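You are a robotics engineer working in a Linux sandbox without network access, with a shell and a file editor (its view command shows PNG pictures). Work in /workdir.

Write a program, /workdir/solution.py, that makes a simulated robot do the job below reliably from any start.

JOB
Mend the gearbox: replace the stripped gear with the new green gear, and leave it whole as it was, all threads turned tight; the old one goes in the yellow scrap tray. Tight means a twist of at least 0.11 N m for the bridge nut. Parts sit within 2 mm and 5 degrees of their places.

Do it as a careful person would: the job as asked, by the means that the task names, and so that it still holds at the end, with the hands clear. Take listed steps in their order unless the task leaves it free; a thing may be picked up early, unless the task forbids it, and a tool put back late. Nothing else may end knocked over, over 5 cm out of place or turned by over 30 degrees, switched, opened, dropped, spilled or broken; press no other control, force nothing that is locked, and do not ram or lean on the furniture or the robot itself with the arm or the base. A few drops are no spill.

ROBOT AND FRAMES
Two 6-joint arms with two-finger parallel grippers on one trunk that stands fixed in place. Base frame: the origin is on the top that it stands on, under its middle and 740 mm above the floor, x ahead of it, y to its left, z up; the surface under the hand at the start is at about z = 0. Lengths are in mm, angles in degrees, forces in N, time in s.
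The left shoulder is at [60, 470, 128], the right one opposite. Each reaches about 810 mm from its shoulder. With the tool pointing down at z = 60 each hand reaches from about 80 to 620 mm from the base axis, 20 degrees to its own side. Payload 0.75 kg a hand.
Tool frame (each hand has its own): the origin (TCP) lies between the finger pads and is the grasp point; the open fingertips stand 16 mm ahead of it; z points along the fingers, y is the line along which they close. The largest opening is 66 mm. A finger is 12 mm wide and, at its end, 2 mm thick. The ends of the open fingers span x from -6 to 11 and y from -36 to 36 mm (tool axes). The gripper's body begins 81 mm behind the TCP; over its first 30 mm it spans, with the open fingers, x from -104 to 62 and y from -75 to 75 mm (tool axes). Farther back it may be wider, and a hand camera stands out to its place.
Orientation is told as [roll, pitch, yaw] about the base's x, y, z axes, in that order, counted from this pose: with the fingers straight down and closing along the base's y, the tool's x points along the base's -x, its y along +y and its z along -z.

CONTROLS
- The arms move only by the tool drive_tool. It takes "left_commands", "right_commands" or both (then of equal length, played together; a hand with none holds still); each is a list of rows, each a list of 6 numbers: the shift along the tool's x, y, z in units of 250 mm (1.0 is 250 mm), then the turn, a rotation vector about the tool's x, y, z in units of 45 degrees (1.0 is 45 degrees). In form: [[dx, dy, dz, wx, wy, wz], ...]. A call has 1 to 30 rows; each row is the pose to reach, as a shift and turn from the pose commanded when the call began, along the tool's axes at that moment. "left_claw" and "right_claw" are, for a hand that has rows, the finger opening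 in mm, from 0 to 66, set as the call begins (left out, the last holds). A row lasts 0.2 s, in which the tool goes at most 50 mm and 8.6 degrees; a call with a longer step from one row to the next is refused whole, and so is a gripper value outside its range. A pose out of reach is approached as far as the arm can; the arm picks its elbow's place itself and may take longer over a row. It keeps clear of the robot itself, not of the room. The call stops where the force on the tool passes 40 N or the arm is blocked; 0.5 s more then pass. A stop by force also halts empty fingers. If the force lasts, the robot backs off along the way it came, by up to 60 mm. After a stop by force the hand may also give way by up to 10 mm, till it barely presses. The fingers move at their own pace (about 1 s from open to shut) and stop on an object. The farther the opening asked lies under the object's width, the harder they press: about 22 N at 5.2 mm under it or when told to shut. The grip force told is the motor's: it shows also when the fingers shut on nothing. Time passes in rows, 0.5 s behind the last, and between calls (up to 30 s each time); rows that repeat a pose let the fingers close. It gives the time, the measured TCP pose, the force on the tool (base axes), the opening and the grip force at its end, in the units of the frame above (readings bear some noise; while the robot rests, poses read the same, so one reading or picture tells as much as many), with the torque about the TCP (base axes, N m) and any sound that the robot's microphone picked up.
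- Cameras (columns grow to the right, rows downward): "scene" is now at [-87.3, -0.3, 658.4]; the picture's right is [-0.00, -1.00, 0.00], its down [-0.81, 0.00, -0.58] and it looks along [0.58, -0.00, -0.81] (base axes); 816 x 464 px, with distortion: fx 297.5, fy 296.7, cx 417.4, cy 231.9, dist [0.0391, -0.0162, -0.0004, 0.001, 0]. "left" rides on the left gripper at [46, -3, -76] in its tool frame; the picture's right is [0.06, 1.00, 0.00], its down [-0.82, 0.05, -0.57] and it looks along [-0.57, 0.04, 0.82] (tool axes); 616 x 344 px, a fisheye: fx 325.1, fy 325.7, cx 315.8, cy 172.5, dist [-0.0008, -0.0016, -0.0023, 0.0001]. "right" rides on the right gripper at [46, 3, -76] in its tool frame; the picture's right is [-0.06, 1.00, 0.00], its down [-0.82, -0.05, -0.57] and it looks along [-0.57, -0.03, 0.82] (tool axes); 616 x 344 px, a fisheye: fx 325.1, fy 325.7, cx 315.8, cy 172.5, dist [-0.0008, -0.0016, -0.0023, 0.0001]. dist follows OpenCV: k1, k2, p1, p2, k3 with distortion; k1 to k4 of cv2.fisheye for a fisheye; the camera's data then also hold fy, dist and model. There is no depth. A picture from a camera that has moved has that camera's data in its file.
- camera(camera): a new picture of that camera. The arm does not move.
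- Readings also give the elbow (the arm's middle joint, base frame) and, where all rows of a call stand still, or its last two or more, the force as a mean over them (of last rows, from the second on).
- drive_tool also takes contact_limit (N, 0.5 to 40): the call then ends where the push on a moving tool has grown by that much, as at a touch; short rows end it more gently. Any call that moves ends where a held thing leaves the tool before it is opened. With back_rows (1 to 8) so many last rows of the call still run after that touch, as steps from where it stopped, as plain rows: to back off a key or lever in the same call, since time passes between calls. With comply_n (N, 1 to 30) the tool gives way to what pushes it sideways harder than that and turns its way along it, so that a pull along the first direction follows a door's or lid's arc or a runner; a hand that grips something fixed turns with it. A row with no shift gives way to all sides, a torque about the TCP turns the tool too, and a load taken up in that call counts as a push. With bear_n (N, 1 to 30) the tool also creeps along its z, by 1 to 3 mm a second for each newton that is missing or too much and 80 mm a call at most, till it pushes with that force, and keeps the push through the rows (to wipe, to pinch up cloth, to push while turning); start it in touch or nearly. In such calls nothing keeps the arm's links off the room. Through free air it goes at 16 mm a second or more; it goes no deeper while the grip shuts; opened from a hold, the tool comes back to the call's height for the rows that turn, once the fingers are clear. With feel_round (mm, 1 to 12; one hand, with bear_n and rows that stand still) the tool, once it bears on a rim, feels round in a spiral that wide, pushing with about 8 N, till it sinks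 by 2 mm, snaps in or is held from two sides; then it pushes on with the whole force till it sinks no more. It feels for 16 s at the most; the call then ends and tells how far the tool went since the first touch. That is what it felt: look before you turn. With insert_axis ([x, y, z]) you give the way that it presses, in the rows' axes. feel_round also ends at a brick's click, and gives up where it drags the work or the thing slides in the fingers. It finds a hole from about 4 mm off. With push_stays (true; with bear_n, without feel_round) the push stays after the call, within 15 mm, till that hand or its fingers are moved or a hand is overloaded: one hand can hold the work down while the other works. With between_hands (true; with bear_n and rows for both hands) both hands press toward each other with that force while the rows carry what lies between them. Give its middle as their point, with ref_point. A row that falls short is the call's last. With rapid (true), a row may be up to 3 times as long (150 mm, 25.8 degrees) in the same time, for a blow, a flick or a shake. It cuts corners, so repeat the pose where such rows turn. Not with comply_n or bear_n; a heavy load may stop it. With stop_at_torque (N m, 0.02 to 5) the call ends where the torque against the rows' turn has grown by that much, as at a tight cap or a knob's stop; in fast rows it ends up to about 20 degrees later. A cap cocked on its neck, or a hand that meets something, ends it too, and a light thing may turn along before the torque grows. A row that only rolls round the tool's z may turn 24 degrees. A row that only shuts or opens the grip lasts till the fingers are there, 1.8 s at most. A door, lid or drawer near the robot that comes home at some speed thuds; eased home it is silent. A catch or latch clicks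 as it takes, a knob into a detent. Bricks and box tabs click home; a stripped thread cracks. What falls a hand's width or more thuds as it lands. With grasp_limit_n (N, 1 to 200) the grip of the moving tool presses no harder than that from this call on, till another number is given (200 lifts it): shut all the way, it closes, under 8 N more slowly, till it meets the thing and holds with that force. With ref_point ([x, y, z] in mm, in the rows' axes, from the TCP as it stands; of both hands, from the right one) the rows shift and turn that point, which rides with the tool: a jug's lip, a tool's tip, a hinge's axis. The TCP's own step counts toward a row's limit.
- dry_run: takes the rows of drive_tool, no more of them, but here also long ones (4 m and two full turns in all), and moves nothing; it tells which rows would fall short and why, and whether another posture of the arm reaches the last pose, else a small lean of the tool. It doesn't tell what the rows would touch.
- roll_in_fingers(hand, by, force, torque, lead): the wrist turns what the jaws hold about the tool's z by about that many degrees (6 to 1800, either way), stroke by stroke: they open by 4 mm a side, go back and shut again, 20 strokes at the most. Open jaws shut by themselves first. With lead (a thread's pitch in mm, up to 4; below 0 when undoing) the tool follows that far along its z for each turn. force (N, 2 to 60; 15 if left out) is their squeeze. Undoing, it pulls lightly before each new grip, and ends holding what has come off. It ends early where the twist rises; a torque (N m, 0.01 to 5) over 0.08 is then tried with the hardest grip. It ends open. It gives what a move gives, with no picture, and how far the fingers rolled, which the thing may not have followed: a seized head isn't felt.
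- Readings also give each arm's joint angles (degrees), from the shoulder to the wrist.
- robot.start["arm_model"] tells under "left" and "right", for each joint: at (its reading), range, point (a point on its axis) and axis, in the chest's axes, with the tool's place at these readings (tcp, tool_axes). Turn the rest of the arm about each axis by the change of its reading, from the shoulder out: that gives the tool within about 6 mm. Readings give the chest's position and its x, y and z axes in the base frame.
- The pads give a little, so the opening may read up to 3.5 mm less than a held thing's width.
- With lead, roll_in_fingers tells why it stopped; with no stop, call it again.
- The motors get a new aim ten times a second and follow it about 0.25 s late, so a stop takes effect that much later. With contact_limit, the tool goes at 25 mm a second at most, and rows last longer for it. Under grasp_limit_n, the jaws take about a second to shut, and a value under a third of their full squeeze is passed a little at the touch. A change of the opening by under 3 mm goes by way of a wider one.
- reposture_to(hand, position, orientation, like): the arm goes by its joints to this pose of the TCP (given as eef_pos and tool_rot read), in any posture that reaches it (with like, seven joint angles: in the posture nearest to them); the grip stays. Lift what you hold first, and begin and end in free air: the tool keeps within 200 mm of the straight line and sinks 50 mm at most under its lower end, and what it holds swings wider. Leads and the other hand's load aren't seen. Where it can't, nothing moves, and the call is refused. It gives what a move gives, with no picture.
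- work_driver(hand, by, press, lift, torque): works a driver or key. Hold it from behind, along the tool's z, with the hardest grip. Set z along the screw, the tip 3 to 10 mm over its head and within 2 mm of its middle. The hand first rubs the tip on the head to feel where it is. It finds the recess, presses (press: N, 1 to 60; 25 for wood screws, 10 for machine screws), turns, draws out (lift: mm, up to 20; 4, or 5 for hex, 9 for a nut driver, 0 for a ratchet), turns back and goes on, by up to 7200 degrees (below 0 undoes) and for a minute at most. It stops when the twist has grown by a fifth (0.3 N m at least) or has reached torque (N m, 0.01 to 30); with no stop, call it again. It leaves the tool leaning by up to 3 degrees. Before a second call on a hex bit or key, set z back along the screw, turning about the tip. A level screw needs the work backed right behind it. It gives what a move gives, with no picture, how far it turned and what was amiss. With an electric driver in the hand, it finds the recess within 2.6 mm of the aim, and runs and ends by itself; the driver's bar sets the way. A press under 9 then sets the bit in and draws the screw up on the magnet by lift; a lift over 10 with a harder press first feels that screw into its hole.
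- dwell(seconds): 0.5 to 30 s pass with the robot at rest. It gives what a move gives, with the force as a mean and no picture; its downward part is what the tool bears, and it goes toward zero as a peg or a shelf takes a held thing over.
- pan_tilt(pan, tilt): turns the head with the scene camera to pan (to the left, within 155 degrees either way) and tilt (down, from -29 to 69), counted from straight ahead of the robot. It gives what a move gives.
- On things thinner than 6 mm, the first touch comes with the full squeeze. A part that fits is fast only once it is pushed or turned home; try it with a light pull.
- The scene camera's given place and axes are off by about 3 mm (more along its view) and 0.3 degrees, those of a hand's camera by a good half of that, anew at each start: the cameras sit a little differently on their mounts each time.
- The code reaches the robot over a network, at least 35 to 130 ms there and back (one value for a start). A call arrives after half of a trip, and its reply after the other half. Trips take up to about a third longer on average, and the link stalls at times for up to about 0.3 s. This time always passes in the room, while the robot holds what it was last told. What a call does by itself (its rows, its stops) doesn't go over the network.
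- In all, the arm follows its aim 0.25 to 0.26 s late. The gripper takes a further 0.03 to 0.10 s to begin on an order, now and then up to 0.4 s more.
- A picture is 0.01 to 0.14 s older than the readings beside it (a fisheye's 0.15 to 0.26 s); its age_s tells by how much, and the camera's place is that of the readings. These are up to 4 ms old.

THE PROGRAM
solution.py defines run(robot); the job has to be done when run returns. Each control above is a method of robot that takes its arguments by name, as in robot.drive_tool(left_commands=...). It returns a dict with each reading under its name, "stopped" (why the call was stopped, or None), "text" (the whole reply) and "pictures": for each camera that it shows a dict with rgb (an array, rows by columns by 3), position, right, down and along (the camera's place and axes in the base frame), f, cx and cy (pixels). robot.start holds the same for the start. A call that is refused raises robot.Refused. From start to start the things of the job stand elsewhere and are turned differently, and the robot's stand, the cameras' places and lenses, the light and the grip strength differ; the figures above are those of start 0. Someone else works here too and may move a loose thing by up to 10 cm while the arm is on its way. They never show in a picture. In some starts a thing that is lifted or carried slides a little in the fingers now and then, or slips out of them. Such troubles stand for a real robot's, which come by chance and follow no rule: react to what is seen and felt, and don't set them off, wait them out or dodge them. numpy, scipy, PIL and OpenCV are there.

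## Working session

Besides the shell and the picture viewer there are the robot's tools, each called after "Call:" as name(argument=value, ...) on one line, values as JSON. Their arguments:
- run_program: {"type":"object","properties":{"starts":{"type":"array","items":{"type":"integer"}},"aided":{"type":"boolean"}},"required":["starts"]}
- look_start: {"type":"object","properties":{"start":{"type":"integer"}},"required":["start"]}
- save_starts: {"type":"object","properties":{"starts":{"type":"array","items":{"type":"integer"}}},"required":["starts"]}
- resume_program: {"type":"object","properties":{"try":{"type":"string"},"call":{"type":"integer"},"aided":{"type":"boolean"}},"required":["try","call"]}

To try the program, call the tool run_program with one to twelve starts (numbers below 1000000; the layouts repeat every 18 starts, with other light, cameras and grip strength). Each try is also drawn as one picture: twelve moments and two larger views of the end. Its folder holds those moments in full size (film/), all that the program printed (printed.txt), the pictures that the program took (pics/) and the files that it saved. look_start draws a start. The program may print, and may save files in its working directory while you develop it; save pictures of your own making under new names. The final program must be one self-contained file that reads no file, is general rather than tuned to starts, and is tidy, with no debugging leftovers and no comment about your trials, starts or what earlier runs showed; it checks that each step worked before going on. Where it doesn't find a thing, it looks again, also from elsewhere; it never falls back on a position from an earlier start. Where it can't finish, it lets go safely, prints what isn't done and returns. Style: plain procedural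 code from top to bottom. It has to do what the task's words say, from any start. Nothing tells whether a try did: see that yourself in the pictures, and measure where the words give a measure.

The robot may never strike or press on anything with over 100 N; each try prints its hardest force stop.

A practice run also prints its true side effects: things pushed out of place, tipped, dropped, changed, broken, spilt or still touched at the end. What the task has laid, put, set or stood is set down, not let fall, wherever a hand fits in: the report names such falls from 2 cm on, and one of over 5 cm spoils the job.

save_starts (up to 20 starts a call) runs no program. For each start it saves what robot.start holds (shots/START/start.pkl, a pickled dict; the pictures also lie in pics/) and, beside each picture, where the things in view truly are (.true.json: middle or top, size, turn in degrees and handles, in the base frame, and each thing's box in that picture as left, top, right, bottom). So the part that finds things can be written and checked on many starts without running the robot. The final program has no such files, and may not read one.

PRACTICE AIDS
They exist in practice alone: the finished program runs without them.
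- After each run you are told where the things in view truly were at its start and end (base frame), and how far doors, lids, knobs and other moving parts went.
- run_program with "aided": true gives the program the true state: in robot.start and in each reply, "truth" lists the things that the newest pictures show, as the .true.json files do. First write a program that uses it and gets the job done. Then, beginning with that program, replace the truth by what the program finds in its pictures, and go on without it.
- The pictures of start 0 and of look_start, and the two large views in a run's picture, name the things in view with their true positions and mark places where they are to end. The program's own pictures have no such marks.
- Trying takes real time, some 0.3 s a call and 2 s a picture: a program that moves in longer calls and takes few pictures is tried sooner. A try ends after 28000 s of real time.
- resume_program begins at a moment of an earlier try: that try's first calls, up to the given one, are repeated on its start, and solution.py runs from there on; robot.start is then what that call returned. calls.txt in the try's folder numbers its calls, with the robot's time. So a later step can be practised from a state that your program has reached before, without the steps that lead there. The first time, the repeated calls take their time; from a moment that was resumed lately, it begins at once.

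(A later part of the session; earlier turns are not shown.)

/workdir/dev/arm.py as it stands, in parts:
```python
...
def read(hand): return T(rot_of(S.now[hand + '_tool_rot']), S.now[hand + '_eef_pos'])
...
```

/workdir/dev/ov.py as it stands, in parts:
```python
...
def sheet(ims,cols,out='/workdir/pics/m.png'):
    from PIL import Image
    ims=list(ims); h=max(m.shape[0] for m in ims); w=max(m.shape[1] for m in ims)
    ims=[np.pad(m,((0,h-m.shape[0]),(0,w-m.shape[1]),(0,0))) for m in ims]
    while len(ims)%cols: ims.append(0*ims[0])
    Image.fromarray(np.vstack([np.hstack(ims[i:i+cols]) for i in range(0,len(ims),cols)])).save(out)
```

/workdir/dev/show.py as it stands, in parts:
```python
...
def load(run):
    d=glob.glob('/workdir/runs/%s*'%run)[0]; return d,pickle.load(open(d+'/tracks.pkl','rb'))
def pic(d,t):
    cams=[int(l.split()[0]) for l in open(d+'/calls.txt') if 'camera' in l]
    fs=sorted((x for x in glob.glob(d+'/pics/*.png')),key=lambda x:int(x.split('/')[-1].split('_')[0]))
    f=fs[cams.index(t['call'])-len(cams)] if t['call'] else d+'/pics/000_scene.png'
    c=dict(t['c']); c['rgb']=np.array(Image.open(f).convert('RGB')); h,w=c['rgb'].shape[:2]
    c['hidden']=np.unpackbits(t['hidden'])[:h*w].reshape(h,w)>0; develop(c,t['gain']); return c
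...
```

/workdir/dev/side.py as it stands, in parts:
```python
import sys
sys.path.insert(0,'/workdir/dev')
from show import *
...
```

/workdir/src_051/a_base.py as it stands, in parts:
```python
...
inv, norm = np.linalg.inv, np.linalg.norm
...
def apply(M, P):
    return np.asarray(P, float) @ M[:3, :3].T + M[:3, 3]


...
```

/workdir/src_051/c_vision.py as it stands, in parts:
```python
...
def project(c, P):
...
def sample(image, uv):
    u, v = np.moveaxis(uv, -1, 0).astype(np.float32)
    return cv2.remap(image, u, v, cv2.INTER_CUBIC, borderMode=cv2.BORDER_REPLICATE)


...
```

```bash
cd /workdir && d=runs/055_start247; grep -B8 -A1 SETBACK $d/trace.txt | cut -c1-215
```

```text
 569  783s   lower left 87.3 -0.3 0.6 -> 92.75 [  0.2  86.6 114.4] tilt[-0.2  3. ] yaw -90.2 F[ 1.2 -2.3 12. ] Mz -0.01 w 17.8 held [ 0.3 87.1 92.8][   0.3   -1.6 -179.9]
 570  785s   touch [  0.2  86.6 114.4] tilt[-0.2  3. ] yaw -90.2 F[-1.8  2.6 10.4] Mz 0.00 w 17.8 held [ 0.3 87.1 92.8][   0.3   -1.6 -179.9]
 570  785s  lower left 86.0 -> 92.75 [  0.2  86.6 114.4] tilt[-0.2  3. ] yaw -90.2 F[-1.8  2.6 10.4] Mz 0.00 w 17.8 held [ 0.3 87.1 92.8][   0.3   -1.6 -179.9]
 571  785s   TRUE bridge nut [0, 86, 100] y67 t9; bridge nut [0, -90, 91] y79 t0
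 571  785s   inspect left -> 0.76/19 0.68/17 0.36/9 0.76/19 off [ 0.1  2.   0.7  2.4 -0.  -0.3]
 571  785s   sight left -> True 0.68/97 err [ 4.6  4.   0.4  0.8  0.5 -2.6]
 571  785s  watch left -> held [ 0.6 86.7 92.9][   0.3   -1.3 -179.8]
 572  787s  touch [ -0.7  86.3 121.4] tilt[0. 3.] yaw -89.9 F[ 0.7  0.  -2.5] Mz -0.01 w 17.8 held [-0.7 87.1 99.7][   0.    -1.  -179.6]
 572  787s  SETBACK the left nut is beside its stud
 572  787s  STEP 8 screw_on left nut
 572  787s  > set_down left
 575  794s   travel left -> [-109.5  -58.9   65.9] tilt[2.  0.3] yaw -165.0 F[-0.4 -0.4  1.1] Mz 0.06 w 17.8 held [-108.3  -58.6   44.3][ -0.1  -0.6 105.2]
 576  794s   TRUE bridge nut [-106, -60, 51] y-8 t10
 576  794s   inspect left -> 1.00/22 1.00/24 0.96/23 0.95/21 off [-0.   1.5  1.2  2.   0.  -0.3]
 580  799s   settle left 1.5 -> [-108.2  -62.2   55.8] tilt[1.7 1.1] yaw -165.4 F[-2.7  2.9  9.4] Mz -0.12 w 17.8 held [-107.4  -62.2   33.7][ -0.6   0.4 104.9]
 581  801s   touch [-107.7  -65.5   53.4] tilt[1.5 2.6] yaw -165.1 F[-1.4  5.9 16.4] Mz 0.09 w 17.8 held [-106.9  -66.1   31.3][ -1.8   1.7 105.3]
 582  803s   touch [-107.   -61.1   58.3] tilt[1.8 1.2] yaw -164.7 F[ 0.7 -0.7 -1.9] Mz -0.01 w 17.8 held [-106.2  -61.1   36.2][ -0.5   0.5 105.6]
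 582  803s  SETBACK the left nut meets something where it is to lie
 582  803s  STEP 8 screw_on left nut
```

```bash
cd /workdir && cat > dev/crop.py <<'E'
"""crop.py run:call ... : enlarged crops round the tracked nut"""
import sys
sys.path.insert(0,'/workdir/dev')
from show import *
ims=[]; cache={}
for w in sys.argv[1:]:
    run,n=w.split(':'); n=int(n); d,T=cache.setdefault(run,None) or load(run); cache[run]=(d,T)
    t=max([t for t in T if t['call']==n and len(t['shape'])==2],key=lambda t:t['result'][2]); c=pic(d,t)
    u,v=project(c,apply(t['result'][0],[0,0,7])).astype(int); r=int(18*325/norm(t['result'][0][:3,3]))
    m=np.pad(c['soft'].clip(0,255).astype(np.uint8),((99,99),(99,99),(0,0)))[v+99-r:v+99+r,u+99-r:u+99+r]
    m=cv2.resize(m,(240,240),interpolation=cv2.INTER_CUBIC); cv2.putText(m,w[9:],(4,14),0,.5,(0,255,255)); ims.append(m)
sheet(ims,min(5,len(ims)))
E
grep -E "locate left left nut|inspect left" runs/055_start243/trace.txt | awk '$1>590 && $1<612' | cut -c1-120; python3 dev/crop.py 055_start243:{630,633,636,639,643} $(grep -E "locate left left nut|inspect left" runs/055_start243/trace.txt | awk '$1>590 && $1<612{print "055_start243:"$1}' | uniq)
```

```text
 600  838s   locate left left nut 35.0 -> True 0.77/44 [-106.8  101.6   19.3][ -0.3   0.1 179.4]
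 603  840s   locate left left nut 15.0 -> True 0.88/50 [-106.6  101.4   19.4][ -0.3   0.2 179.4]
 606  843s   locate left left nut 8.0 -> True 0.84/48 [-105.8  100.6   18.7][ -0.4   0.1 179.1]
 609  846s   inspect left -> 1.00/29 1.00/29 0.00/0 1.00/29 off [ 0.2 -1.1 -0.1 -1.3  0.1  0.1]
```

View /workdir/pics/m.png

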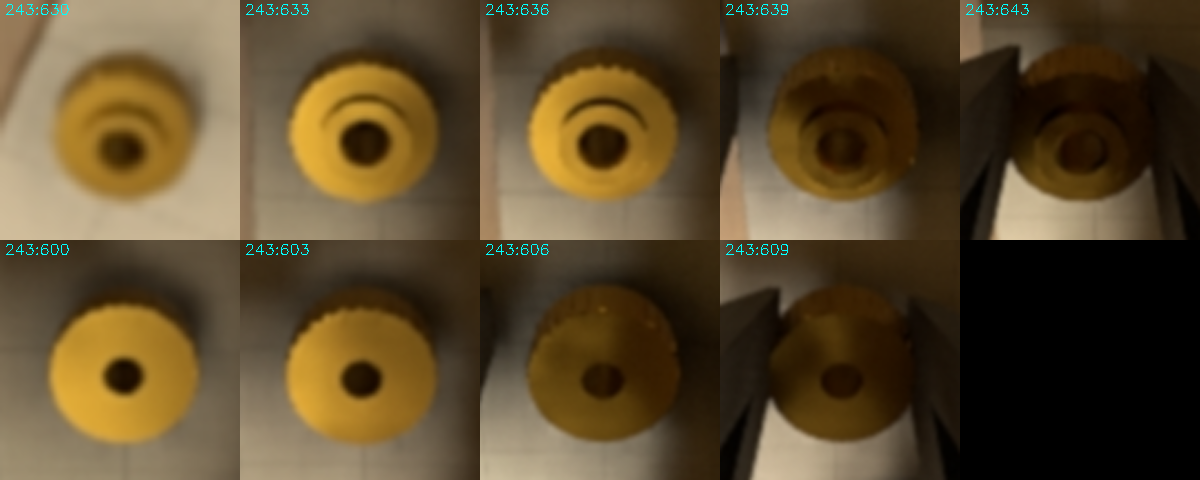

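```bash
cd /workdir && cat > dev/hub.py <<'E'
import sys,re
sys.path.insert(0,'/workdir/dev')
from show import *
from multiprocessing import Pool
def profile(c,M):
    toward=np.arctan2(*inv(M)[1::-1,3])
    r,a=np.meshgrid(np.arange(2,10.1,.5),toward+np.linspace(-.6,.6,9))
    return sample(c['tone'],project(c,apply(M,np.stack([r*np.cos(a),r*np.sin(a),0*r+12],-1))))[...,0].mean(0)
def one(d):
    run=d.split('/')[-1]; out=[]
    try: d,T=load(run)
    except Exception: return out
    L=open(d+'/trace.txt').read()
    for n,s in re.findall(r'(?m)^ *(\d+) .*locate \w+ \w+ nut (35|15)\.0 -> True',L):
        ts=[t for t in T if t['call']==int(n) and len(t['shape'])==2]
        if not ts: continue
        t=ts[-1]; c=pic(d,t); out.append((run,int(n),s,profile(c,t['result'][0])))
    return out
if __name__=='__main__':
    ds=[d for r in ('048','050','053','055') for d in sorted(glob.glob('/workdir/runs/%s_*'%r))]
    R=sum(Pool(4).map(one,ds),[]); pickle.dump(R,open('/tmp/hub.pkl','wb')); print(len(R))
E
nproc; time python3 dev/hub.py; python3 - <<'E'
import pickle,numpy as np
np.set_printoptions(precision=2,suppress=True,linewidth=200)
R=pickle.load(open('/tmp/hub.pkl','rb'))
def dip(p): return (np.minimum(np.maximum.accumulate(p),np.maximum.accumulate(p[::-1])[::-1])-p).max()
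for s in ('35','15'):
    X=sorted([(dip(p[:14]),r,n,p) for r,n,k,p in R if k==s],key=lambda x:-x[0]); print(s,len(X))
    for d,r,n,p in X[:5]: print(' %.2f'%d,r,n,p-p.max())
E
```

```text
2
302
35 201
 0.60 055_start243 633 [-0.65 -0.16 -0.02 -0.    0.   -0.16 -0.61 -0.7  -0.3  -0.14 -0.13 -0.14 -0.12 -0.09 -0.07 -0.2  -0.58]
 0.22 050_start201 138 [-0.08 -0.12 -0.2  -0.29 -0.3  -0.28 -0.24 -0.21 -0.18 -0.15 -0.12 -0.09 -0.08 -0.07 -0.05 -0.02  0.  ]
 0.20 055_start247 117 [-0.06 -0.07 -0.15 -0.23 -0.26 -0.25 -0.23 -0.22 -0.21 -0.19 -0.16 -0.12 -0.08 -0.06 -0.03  0.   -0.02]
 0.15 055_start239 127 [-0.16 -0.17 -0.22 -0.28 -0.31 -0.3  -0.28 -0.26 -0.24 -0.21 -0.17 -0.13 -0.1  -0.08 -0.04  0.   -0.03]
 0.12 048_start191 120 [-0.24 -0.18 -0.19 -0.25 -0.3  -0.3  -0.29 -0.27 -0.26 -0.25 -0.23 -0.2  -0.17 -0.16 -0.15 -0.1   0.  ]
15 101
 0.89 055_start243 636 [-0.33 -0.06 -0.01  0.   -0.   -0.3  -0.97 -0.83 -0.29 -0.15 -0.14 -0.13 -0.11 -0.08 -0.04 -0.11 -0.47]
 0.06 053_start235 476 [-0.65 -0.44 -0.19 -0.1  -0.14 -0.16 -0.14 -0.12 -0.09 -0.07 -0.05 -0.06 -0.06 -0.05 -0.04  0.   -0.04]
 0.06 050_start198 374 [-1.09 -0.69 -0.16 -0.07 -0.1  -0.09 -0.11 -0.12 -0.13 -0.13 -0.11 -0.08 -0.06 -0.05 -0.01  0.   -0.23]
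 0.05 053_start230 408 [-1.01 -0.56 -0.15 -0.03 -0.01 -0.03 -0.06 -0.08 -0.09 -0.09 -0.08 -0.06 -0.03 -0.04 -0.01  0.   -0.08]
 0.05 053_start227 406 [-1.02 -0.61 -0.16 -0.02 -0.02 -0.06 -0.08 -0.09 -0.09 -0.08 -0.08 -0.07 -0.05 -0.04 -0.03  0.   -0.08]
real	0m3.359s
user	0m5.196s
sys	0m0.668s
```

```bash
cd /workdir && cat dev/fix400.py; python3 - <<'E'
import pickle,glob,numpy as np
f=glob.glob('/workdir/shots/*/start.pkl')[0]; s=pickle.load(open(f,'rb')); print(np.array(s['arm_model']['left']['range']).tolist())
E
sed -n 618,623p runs/055_start243/calls.txt; grep -E "^ *(616|617|618|619|62[01]) " runs/055_start243/trace.txt | cut -c1-170
```

```text
_b2 = begin
def begin(robot):
    _b2(robot); D.calls = 400
    moves, arms = pickle.load(open('/workdir/runs/044_start182/moves.pkl', 'rb'))
    for h in SIDE:
        m = [m for m in moves if m['hand'] == h and m['call'] <= 400][-1]
        S.arm[h].aim, S.arm[h].sag = m['aim1'], m['sag']
    a = S.arm['right']; a.error = np.array([6.7, 2.5, 1., -1.5, -.3, 1.5]); a.sightings.append((a.read, a.error))
    a.held, a.way = 'right nut', PARTS['right nut']; S.at.pop('right nut')
    a.grip = inv(tool('right')) @ pose((1.2, -86.9, 92.4), turn([.9, -.4, .2]))
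    watch('right')
    try: back_out('right', STUD_TOP + 8, 'is beside its stud')
    except Setback as e: note(e)
[[-175.0, 175.0], [-104.0, 70.0], [0.0, 0.0], [2.0, 178.0], [-175.0, 175.0], [-105.0, 126.0], [-175.0, 175.0]]
618 858.7 s drive_tool
619 860.9 s drive_tool
620 862.4 s drive_tool
621 864.2 s drive_tool
622 865.2 s drive_tool
623 866.5 s drive_tool
 616  856s    TRUE bridge nut [-103, 101, 48] y65 t0
 616  856s    sight right -> True 0.78/124 err [-12.4  -3.8 -10.   -3.1  -1.3   3.4]
 616  856s   watch right -> 
 618  859s   settle right 1.2 -> [  0.4 -91.9  79.8] tilt[  0. -50.] yaw 90.0 F[ 0.7 -0.4  0.7] Mz 0.04 w 41.7
 619  861s   touch [ -0.4 -88.6  71.3] tilt[ -0.4 -51.2] yaw 90.5 F[ 1.7 -0.6  9. ] Mz 0.01 w 41.7
 621  864s  SETBACK the left nut slipped out of the fingers
 621  864s  STEP 8 screw_on left nut
 621  864s  > search left left nut
 621  864s   > rest right
```

```bash
cd /workdir; ls; wc -l src/*.py; diff -r src src_051
```

```text
dev
pics
runs
shots
solution.py
solution_032.py
solution_051.py
src
src_024
src_025
src_027
src_031
src_038
src_044
src_048
src_050
src_051
start0
   67 src/a_base.py
  161 src/b_shapes.py
  268 src/c_vision.py
  233 src/d_arm.py
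  216 src/e_look.py
  522 src/f_job.py
 1467 total
diff -r src/f_job.py src_051/f_job.py
369c369
<             if lower(hand, 101.5, *offset) < 107:
---
>             if lower(hand, 102.5, *offset) < 107:
```

```bash
cd /workdir; cat src/a_base.py src/b_shapes.py
```

```text
"""Mend the gearbox: undo the nuts, lift the bridge off, swap the gear, build it up again and scrap the old gear.

Poses are 4 x 4 matrices in mm, angles are in degrees. The gearbox's own frame has its origin on the table under
the gearbox's middle, y toward the motor end and z up. A part's frame has its origin in the middle of its underside.
"""
from types import SimpleNamespace

import cv2
import numpy as np

inv, norm = np.linalg.inv, np.linalg.norm
S = SimpleNamespace()  # what the program knows of the robot and the things


class Setback(Exception):
    """A step did not work out."""


# ---------------------------------------------------------------- poses

def turn(v):
    return cv2.Rodrigues(np.radians(np.array(v, float)))[0]


def rotvec(R):
    return np.degrees(cv2.Rodrigues(np.ascontiguousarray(R))[0].ravel())


def pose(p=(0, 0, 0), R=np.eye(3)):
    M = np.eye(4)
    M[:3, :3], M[:3, 3] = R, p
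    return M


def apply(M, P):
    return np.asarray(P, float) @ M[:3, :3].T + M[:3, 3]


def gap(A, B):
    """The shift and turn, in the outer frame's axes, that take A to B."""
    return np.r_[B[:3, 3] - A[:3, 3], rotvec(B[:3, :3] @ A[:3, :3].T)]


def shifted(M, d):
    return pose(M[:3, 3] + d[:3], turn(d[3:]) @ M[:3, :3])


def raised(M, z):
    return pose((0, 0, z)) @ M


def spun(M, angle):
    return M @ pose(R=turn([0, 0, angle]))


def pointing(roll, pitch, yaw):
    return turn([0, 0, yaw]) @ turn([0, pitch, 0]) @ turn([roll, 0, 0]) @ np.diag([-1., 1, -1])


def from_axes(axes):
    return turn(rotvec(np.array(axes, float).T))


def cross(a, b):
    return a[..., 0] * b[..., 1] - a[..., 1] * b[..., 0]


# ---------------------------------------------------------------- the things, as stacks of coloured prisms

PALETTE = {'board': (190, 172, 140), 'wood': (160, 125, 80), 'frame': (66, 62, 62), 'red': (150, 32, 24),
           'brass': (135, 92, 24), 'blue': (30, 58, 120), 'green': (30, 90, 36), 'brown': (100, 64, 36),
           'black': (36, 32, 30), 'yellow': (185, 130, 8), 'hole': (12, 14, 10)}
COLOURS = list(PALETTE)


def ring(r, x=0, y=0, n=24):
    t = np.arange(n) * 2 * np.pi / n
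    return np.c_[x + r * np.cos(t), y + r * np.sin(t)]


def rect(x0, x1, y0, y1):
    return np.array([[x0, y0], [x1, y0], [x1, y1], [x0, y1]], float)


def wheel():
    tooth = np.array([[21.65, -1.4], [25.7, -.5], [25.7, .5], [21.65, 1.4]])
    return np.vstack([tooth @ turn([0, 0, 7.5 + 15 * i])[:2, :2].T for i in range(24)])


def prism(colour, z0, z1, *loops, sharp=True):
    """Without a colour, a prism only hides what is behind it. The edges of sharp ones are looked for in pictures."""
    a = np.vstack(loops)
    lo, hi = a.min(0), a.max(0)
    return SimpleNamespace(colour=COLOURS.index(colour) if colour else -1, z=np.array([z0, z1], float), corner=a,
                           ahead=np.vstack([np.roll(l, -1, 0) - l for l in loops]),
                           behind=np.vstack([l - np.roll(l, 1, 0) for l in loops]),
                           lo=lo, hi=hi, round=norm(2 * a - lo - hi, axis=1).max() < 1.2 * (hi - lo).min(),
                           sharp=sharp and bool(colour))


def moved(shape, by, sharp=True):
    return [SimpleNamespace(**{**vars(p), 'z': p.z + by[2], 'corner': p.corner + by[:2], 'lo': p.lo + by[:2],
                               'hi': p.hi + by[:2], 'sharp': p.sharp and sharp}) for p in shape]


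def gear(colour):
    return [prism(colour, 0, 8, ring(7), sharp=False), prism(colour, 8, 16, wheel()),
            prism(colour, 16, 24, ring(9), sharp=False), prism('hole', 24, 24.05, ring(2.6, n=12))]


def bridge(rise):
    """The white gear and its pulley come off with the bridge. They hang in it, or rise in it where they are borne."""
    holes = [ring(2.7, 0, y, 12) for y in (-STUD_Y, GEAR_Y, BLUE_Y, STUD_Y)]
    shaft = moved(PULLEY, (0, 0, 4)) + [prism(None, -18, -10, ring(26)), prism(None, -34, 4, ring(7))]
    return [prism('red', 0, 4, rect(-13, 13, -102, 102), *holes),
            prism('red', 4, 14, rect(-13, -10, -18, 70), rect(10, 13, -18, 70)),
            prism('hole', 0, .1, *holes, sharp=False)] + moved(shaft, (0, WHITE_Y, rise))


def grasp(point, lean, roll=0):
    """The tool's pose that has a point between its pads, closing along x with the camera on the y side."""
    R = turn([0, roll, 0]) @ turn([lean, 0, 0]) @ pointing(0, 0, -90)
    return pose(np.array(point) - R @ [1 if lean else 0, 0, 9], R)


def spare(grasp, opening, width, lying=pose()):
    return SimpleNamespace(grasp=grasp, opening=opening, width=width, lying=lying)


def resting(x, z, pitch, roll):
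    return pose((x, 0, z), turn([pitch, 0, 0]) @ turn([0, roll, 0]))


BOARD_TOP, PLATE_TOP, PILLAR_TOP, PIN_TOP, PULLEY_SEAT, STUD_TOP = 18, 54, 81, 85, 92, 95
BLUE_Y, GEAR_Y, WHITE_Y, STUD_Y = 27.3, -7.1, -41.5, 90
BOARD = [prism('board', 0, BOARD_TOP, rect(-145, 175, -340, 340), sharp=False)]
# The rim round the frame, the leaflet and three pegs.
FIXTURES = [prism('wood', 18, 26, rect(-39, 39, -110, 110), rect(-33, 33, -104, 104), sharp=False),
            prism(None, 18, 19, rect(-33, 33, -104, 104)),
            *[prism(None, 0, z, rect(x, 400, -240, 240)) for x, z in ((186, 50), (212, 120), (250, 270))],
            *[prism(None, 18, 32, ring(3, x, -190, 12)) for x in (-45, 30, 105)]]
FRAME = [prism('frame', 50, PLATE_TOP, rect(-32, 32, -103, 103)),
         prism('frame', 18, 50, rect(-32, 32, -103, -97), rect(-32, 32, 97, 103)),
         prism(None, PLATE_TOP, 64, ring(12, 0, 62)), prism(None, PLATE_TOP, 62, ring(26, 0, BLUE_Y)),
         prism(None, 62, 70, ring(12, 0, BLUE_Y)),
         *[prism(None, PLATE_TOP, PIN_TOP, ring(2.5, 0, y, 6)) for y in (BLUE_Y, GEAR_Y, WHITE_Y)],
         *[prism('brass', PLATE_TOP, PILLAR_TOP, ring(5.2, 0, y, 12)) for y in (-STUD_Y, STUD_Y)],
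         *[prism(None, PILLAR_TOP, STUD_TOP, ring(2.5, 0, y, 6)) for y in (-STUD_Y, STUD_Y)]]
NUT = [prism('brass', 0, 3, ring(5), sharp=False), prism('brass', 3, 12, ring(10), ring(2.6, n=12))]
PULLEY = [prism('black', 11, 13, ring(15)), prism(None, 0, 11, ring(14.8))]
TRAY_EDGE = np.vstack([ring(10, 45 * x, 45 * y, 12)[np.arange(4) + 3 * i - 12]
                       for i, (x, y) in enumerate([(1, 1), (-1, 1), (-1, -1), (1, -1)])])
TRAY = [prism('yellow', 0, 22, TRAY_EDGE, TRAY_EDGE * .95), prism('yellow', 0, 4, TRAY_EDGE, sharp=False)]

# The left hand as it steadies the frame.
STEADYING = [prism(None, 54, 130, rect(-50, -19, 76, 150), rect(19, 50, 76, 150)),
             prism(None, 85, 300, rect(-78, 78, 130, 330)), prism(None, 195, 300, rect(-26, 26, 85, 140)),
             prism(None, 62, 100, rect(-16, 16, 150, 210))]

SIDE = {'left': 1, 'right': -1}
OTHER = {'left': 'right', 'right': 'left'}
# A part's own grasp fits it to the gearbox; its spare ones get it out of a tight place or set it upright.
# spins: turns that leave it as it was; phases: turns to try when looking for it; middle, area: its patch from above
GEAR_WAYS = dict(seat=(0, GEAR_Y, PLATE_TOP), hand='right', grasp=grasp((0, 0, 12), 15), opening=66, width=49,
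                 spare=[spare(grasp((0, 0, 26), lean), 36, 21.5) for lean in (15, -10)],
                 spins=range(0, 360, 15), phases=(0, -5, 5), lying=pose(), middle=12, area=1600)
NUT_WAYS = dict(shape=NUT, colour='brass', grasp=spun(grasp((0, 0, 12), 0), 180), opening=34, width=18.3,
                spare=[spare(spun(grasp((0, 0, 12.5), lean), 180), 27, 18.3) for lean in (0, 20)],
                spins=range(0, 360, 15), phases=(0,), lying=pose(), middle=8, area=330)
# The bridge lies on the white gear's hub, or else tipped on to that gear's rim, or on its side.
ON_HUB = resting(0, 18.2, -10.2, 0)
TOPPLED = {'bridge': [resting(-5 * side, z, pitch, roll * side)
                      for z, pitch, roll in ((20.2, -6.7, 41), (18.3, -2, 109)) for side in (1, -1)]}
BRIDGE_SPARES = [*[spare(pose(R=turn([0, 0, yaw])) @ grasp((0, y, 7), 15), 35, 25.3, ON_HUB)
                   for yaw, y in ((0, -9), (0, 15), (180, -15))],
                 *[spare(grasp((0, 0, 7), 15, -28 * side), 44, 28, ON_HUB) for side in (1, -1)],
                 *[spare(grasp((-3 * side, 8, 7), 15, -90 * side), 32, 11.5, resting(0, 22.3, -7, 48 * side))
                   for side in (1, -1)]]
PARTS = {
    'old gear': SimpleNamespace(shape=gear('brown'), colour='brown', **GEAR_WAYS),
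    'new gear': SimpleNamespace(shape=gear('green'), colour='green', **GEAR_WAYS),
    'left nut': SimpleNamespace(seat=(0, STUD_Y, 85), hand='left', **NUT_WAYS),
    'right nut': SimpleNamespace(seat=(0, -STUD_Y, 85), hand='right', **NUT_WAYS),
    'bridge': SimpleNamespace(shape=bridge(7), colour='red', seat=(0, 0, PILLAR_TOP), hand='right',
                              grasp=grasp((0, -9, 5), 15), opening=44, width=25.3, spare=BRIDGE_SPARES,
                              spins=(0,), phases=(0,), lying=ON_HUB, middle=24, area=4600),
    'tray': SimpleNamespace(shape=TRAY, colour='yellow', phases=(0,), lying=pose(), middle=12, area=10000)}
PLATE, SHAFT = bridge(7)[:3], bridge(7)[3:]
HANGING = {**{name: part.shape for name, part in PARTS.items()}, 'bridge': bridge(0)}
# The edge of a finger that the hand's camera sees, from the finger's inner face.
FINGER = np.array([[15.6, 18.65, -20], [8.73, .26, 17], [-1.02, -.13, 16], [-21.93, 5.76, -40]])


def hand_points(width):
    fingers = [(x, side * (width / 2 + y), z)
               for z, x0, x1, thick in ((17, -6, 11, 3), (0, -8, 12, 10), (-20, -15, 16, 19), (-50, -26, 25, 32))
               for x in (x0, (x0 + x1) / 2, x1) for y in (0, thick) for side in (1, -1)]
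    rail = [(x, y, -81) for x in (-32, 0, 32) for y in np.linspace(-75, 75, 7)]
    block = [(x, y, z) for x in (-104, -80, -55) for y in (-24, 0, 24) for z in (-81, -125)]
    camera = [(x, y, z) for x in (35, 62) for y in (-14, 14) for z in (-62, -95)]
    return np.array(fingers + rail + block + camera, float)


def rim_points(p, step):
    """Points along a prism's sides, about a step apart, with the direction of the side at each."""
    length = norm(p.ahead, axis=1)
    n = np.ceil(length / step).astype(int)
    i = np.repeat(np.arange(len(n)), n)
    along = (np.arange(n.sum()) - np.repeat(n.cumsum() - n, n) + .5) / n[i]
    return p.corner[i] + along[:, None] * p.ahead[i], p.ahead[i] / length[i, None]


def underside(shape):
    return np.vstack([np.insert(rim_points(p, 8)[0], 2, p.z[0], 1) for p in shape])


def clearance(points, things):
    """How far the points stay from the things."""
    least = np.inf
    for shape, M in things:
        Q = apply(inv(M), points)
        for p in shape:
            out, half = np.abs(Q[..., :2] - (p.lo + p.hi) / 2), (p.hi - p.lo) / 2
            beside = norm(out, axis=-1) - half[0] if p.round else (out - half).max(-1)
            least = min(least, np.maximum(beside, np.abs(Q[..., 2] - p.z.mean()) - np.ptp(p.z) / 2).min())
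    return least
```

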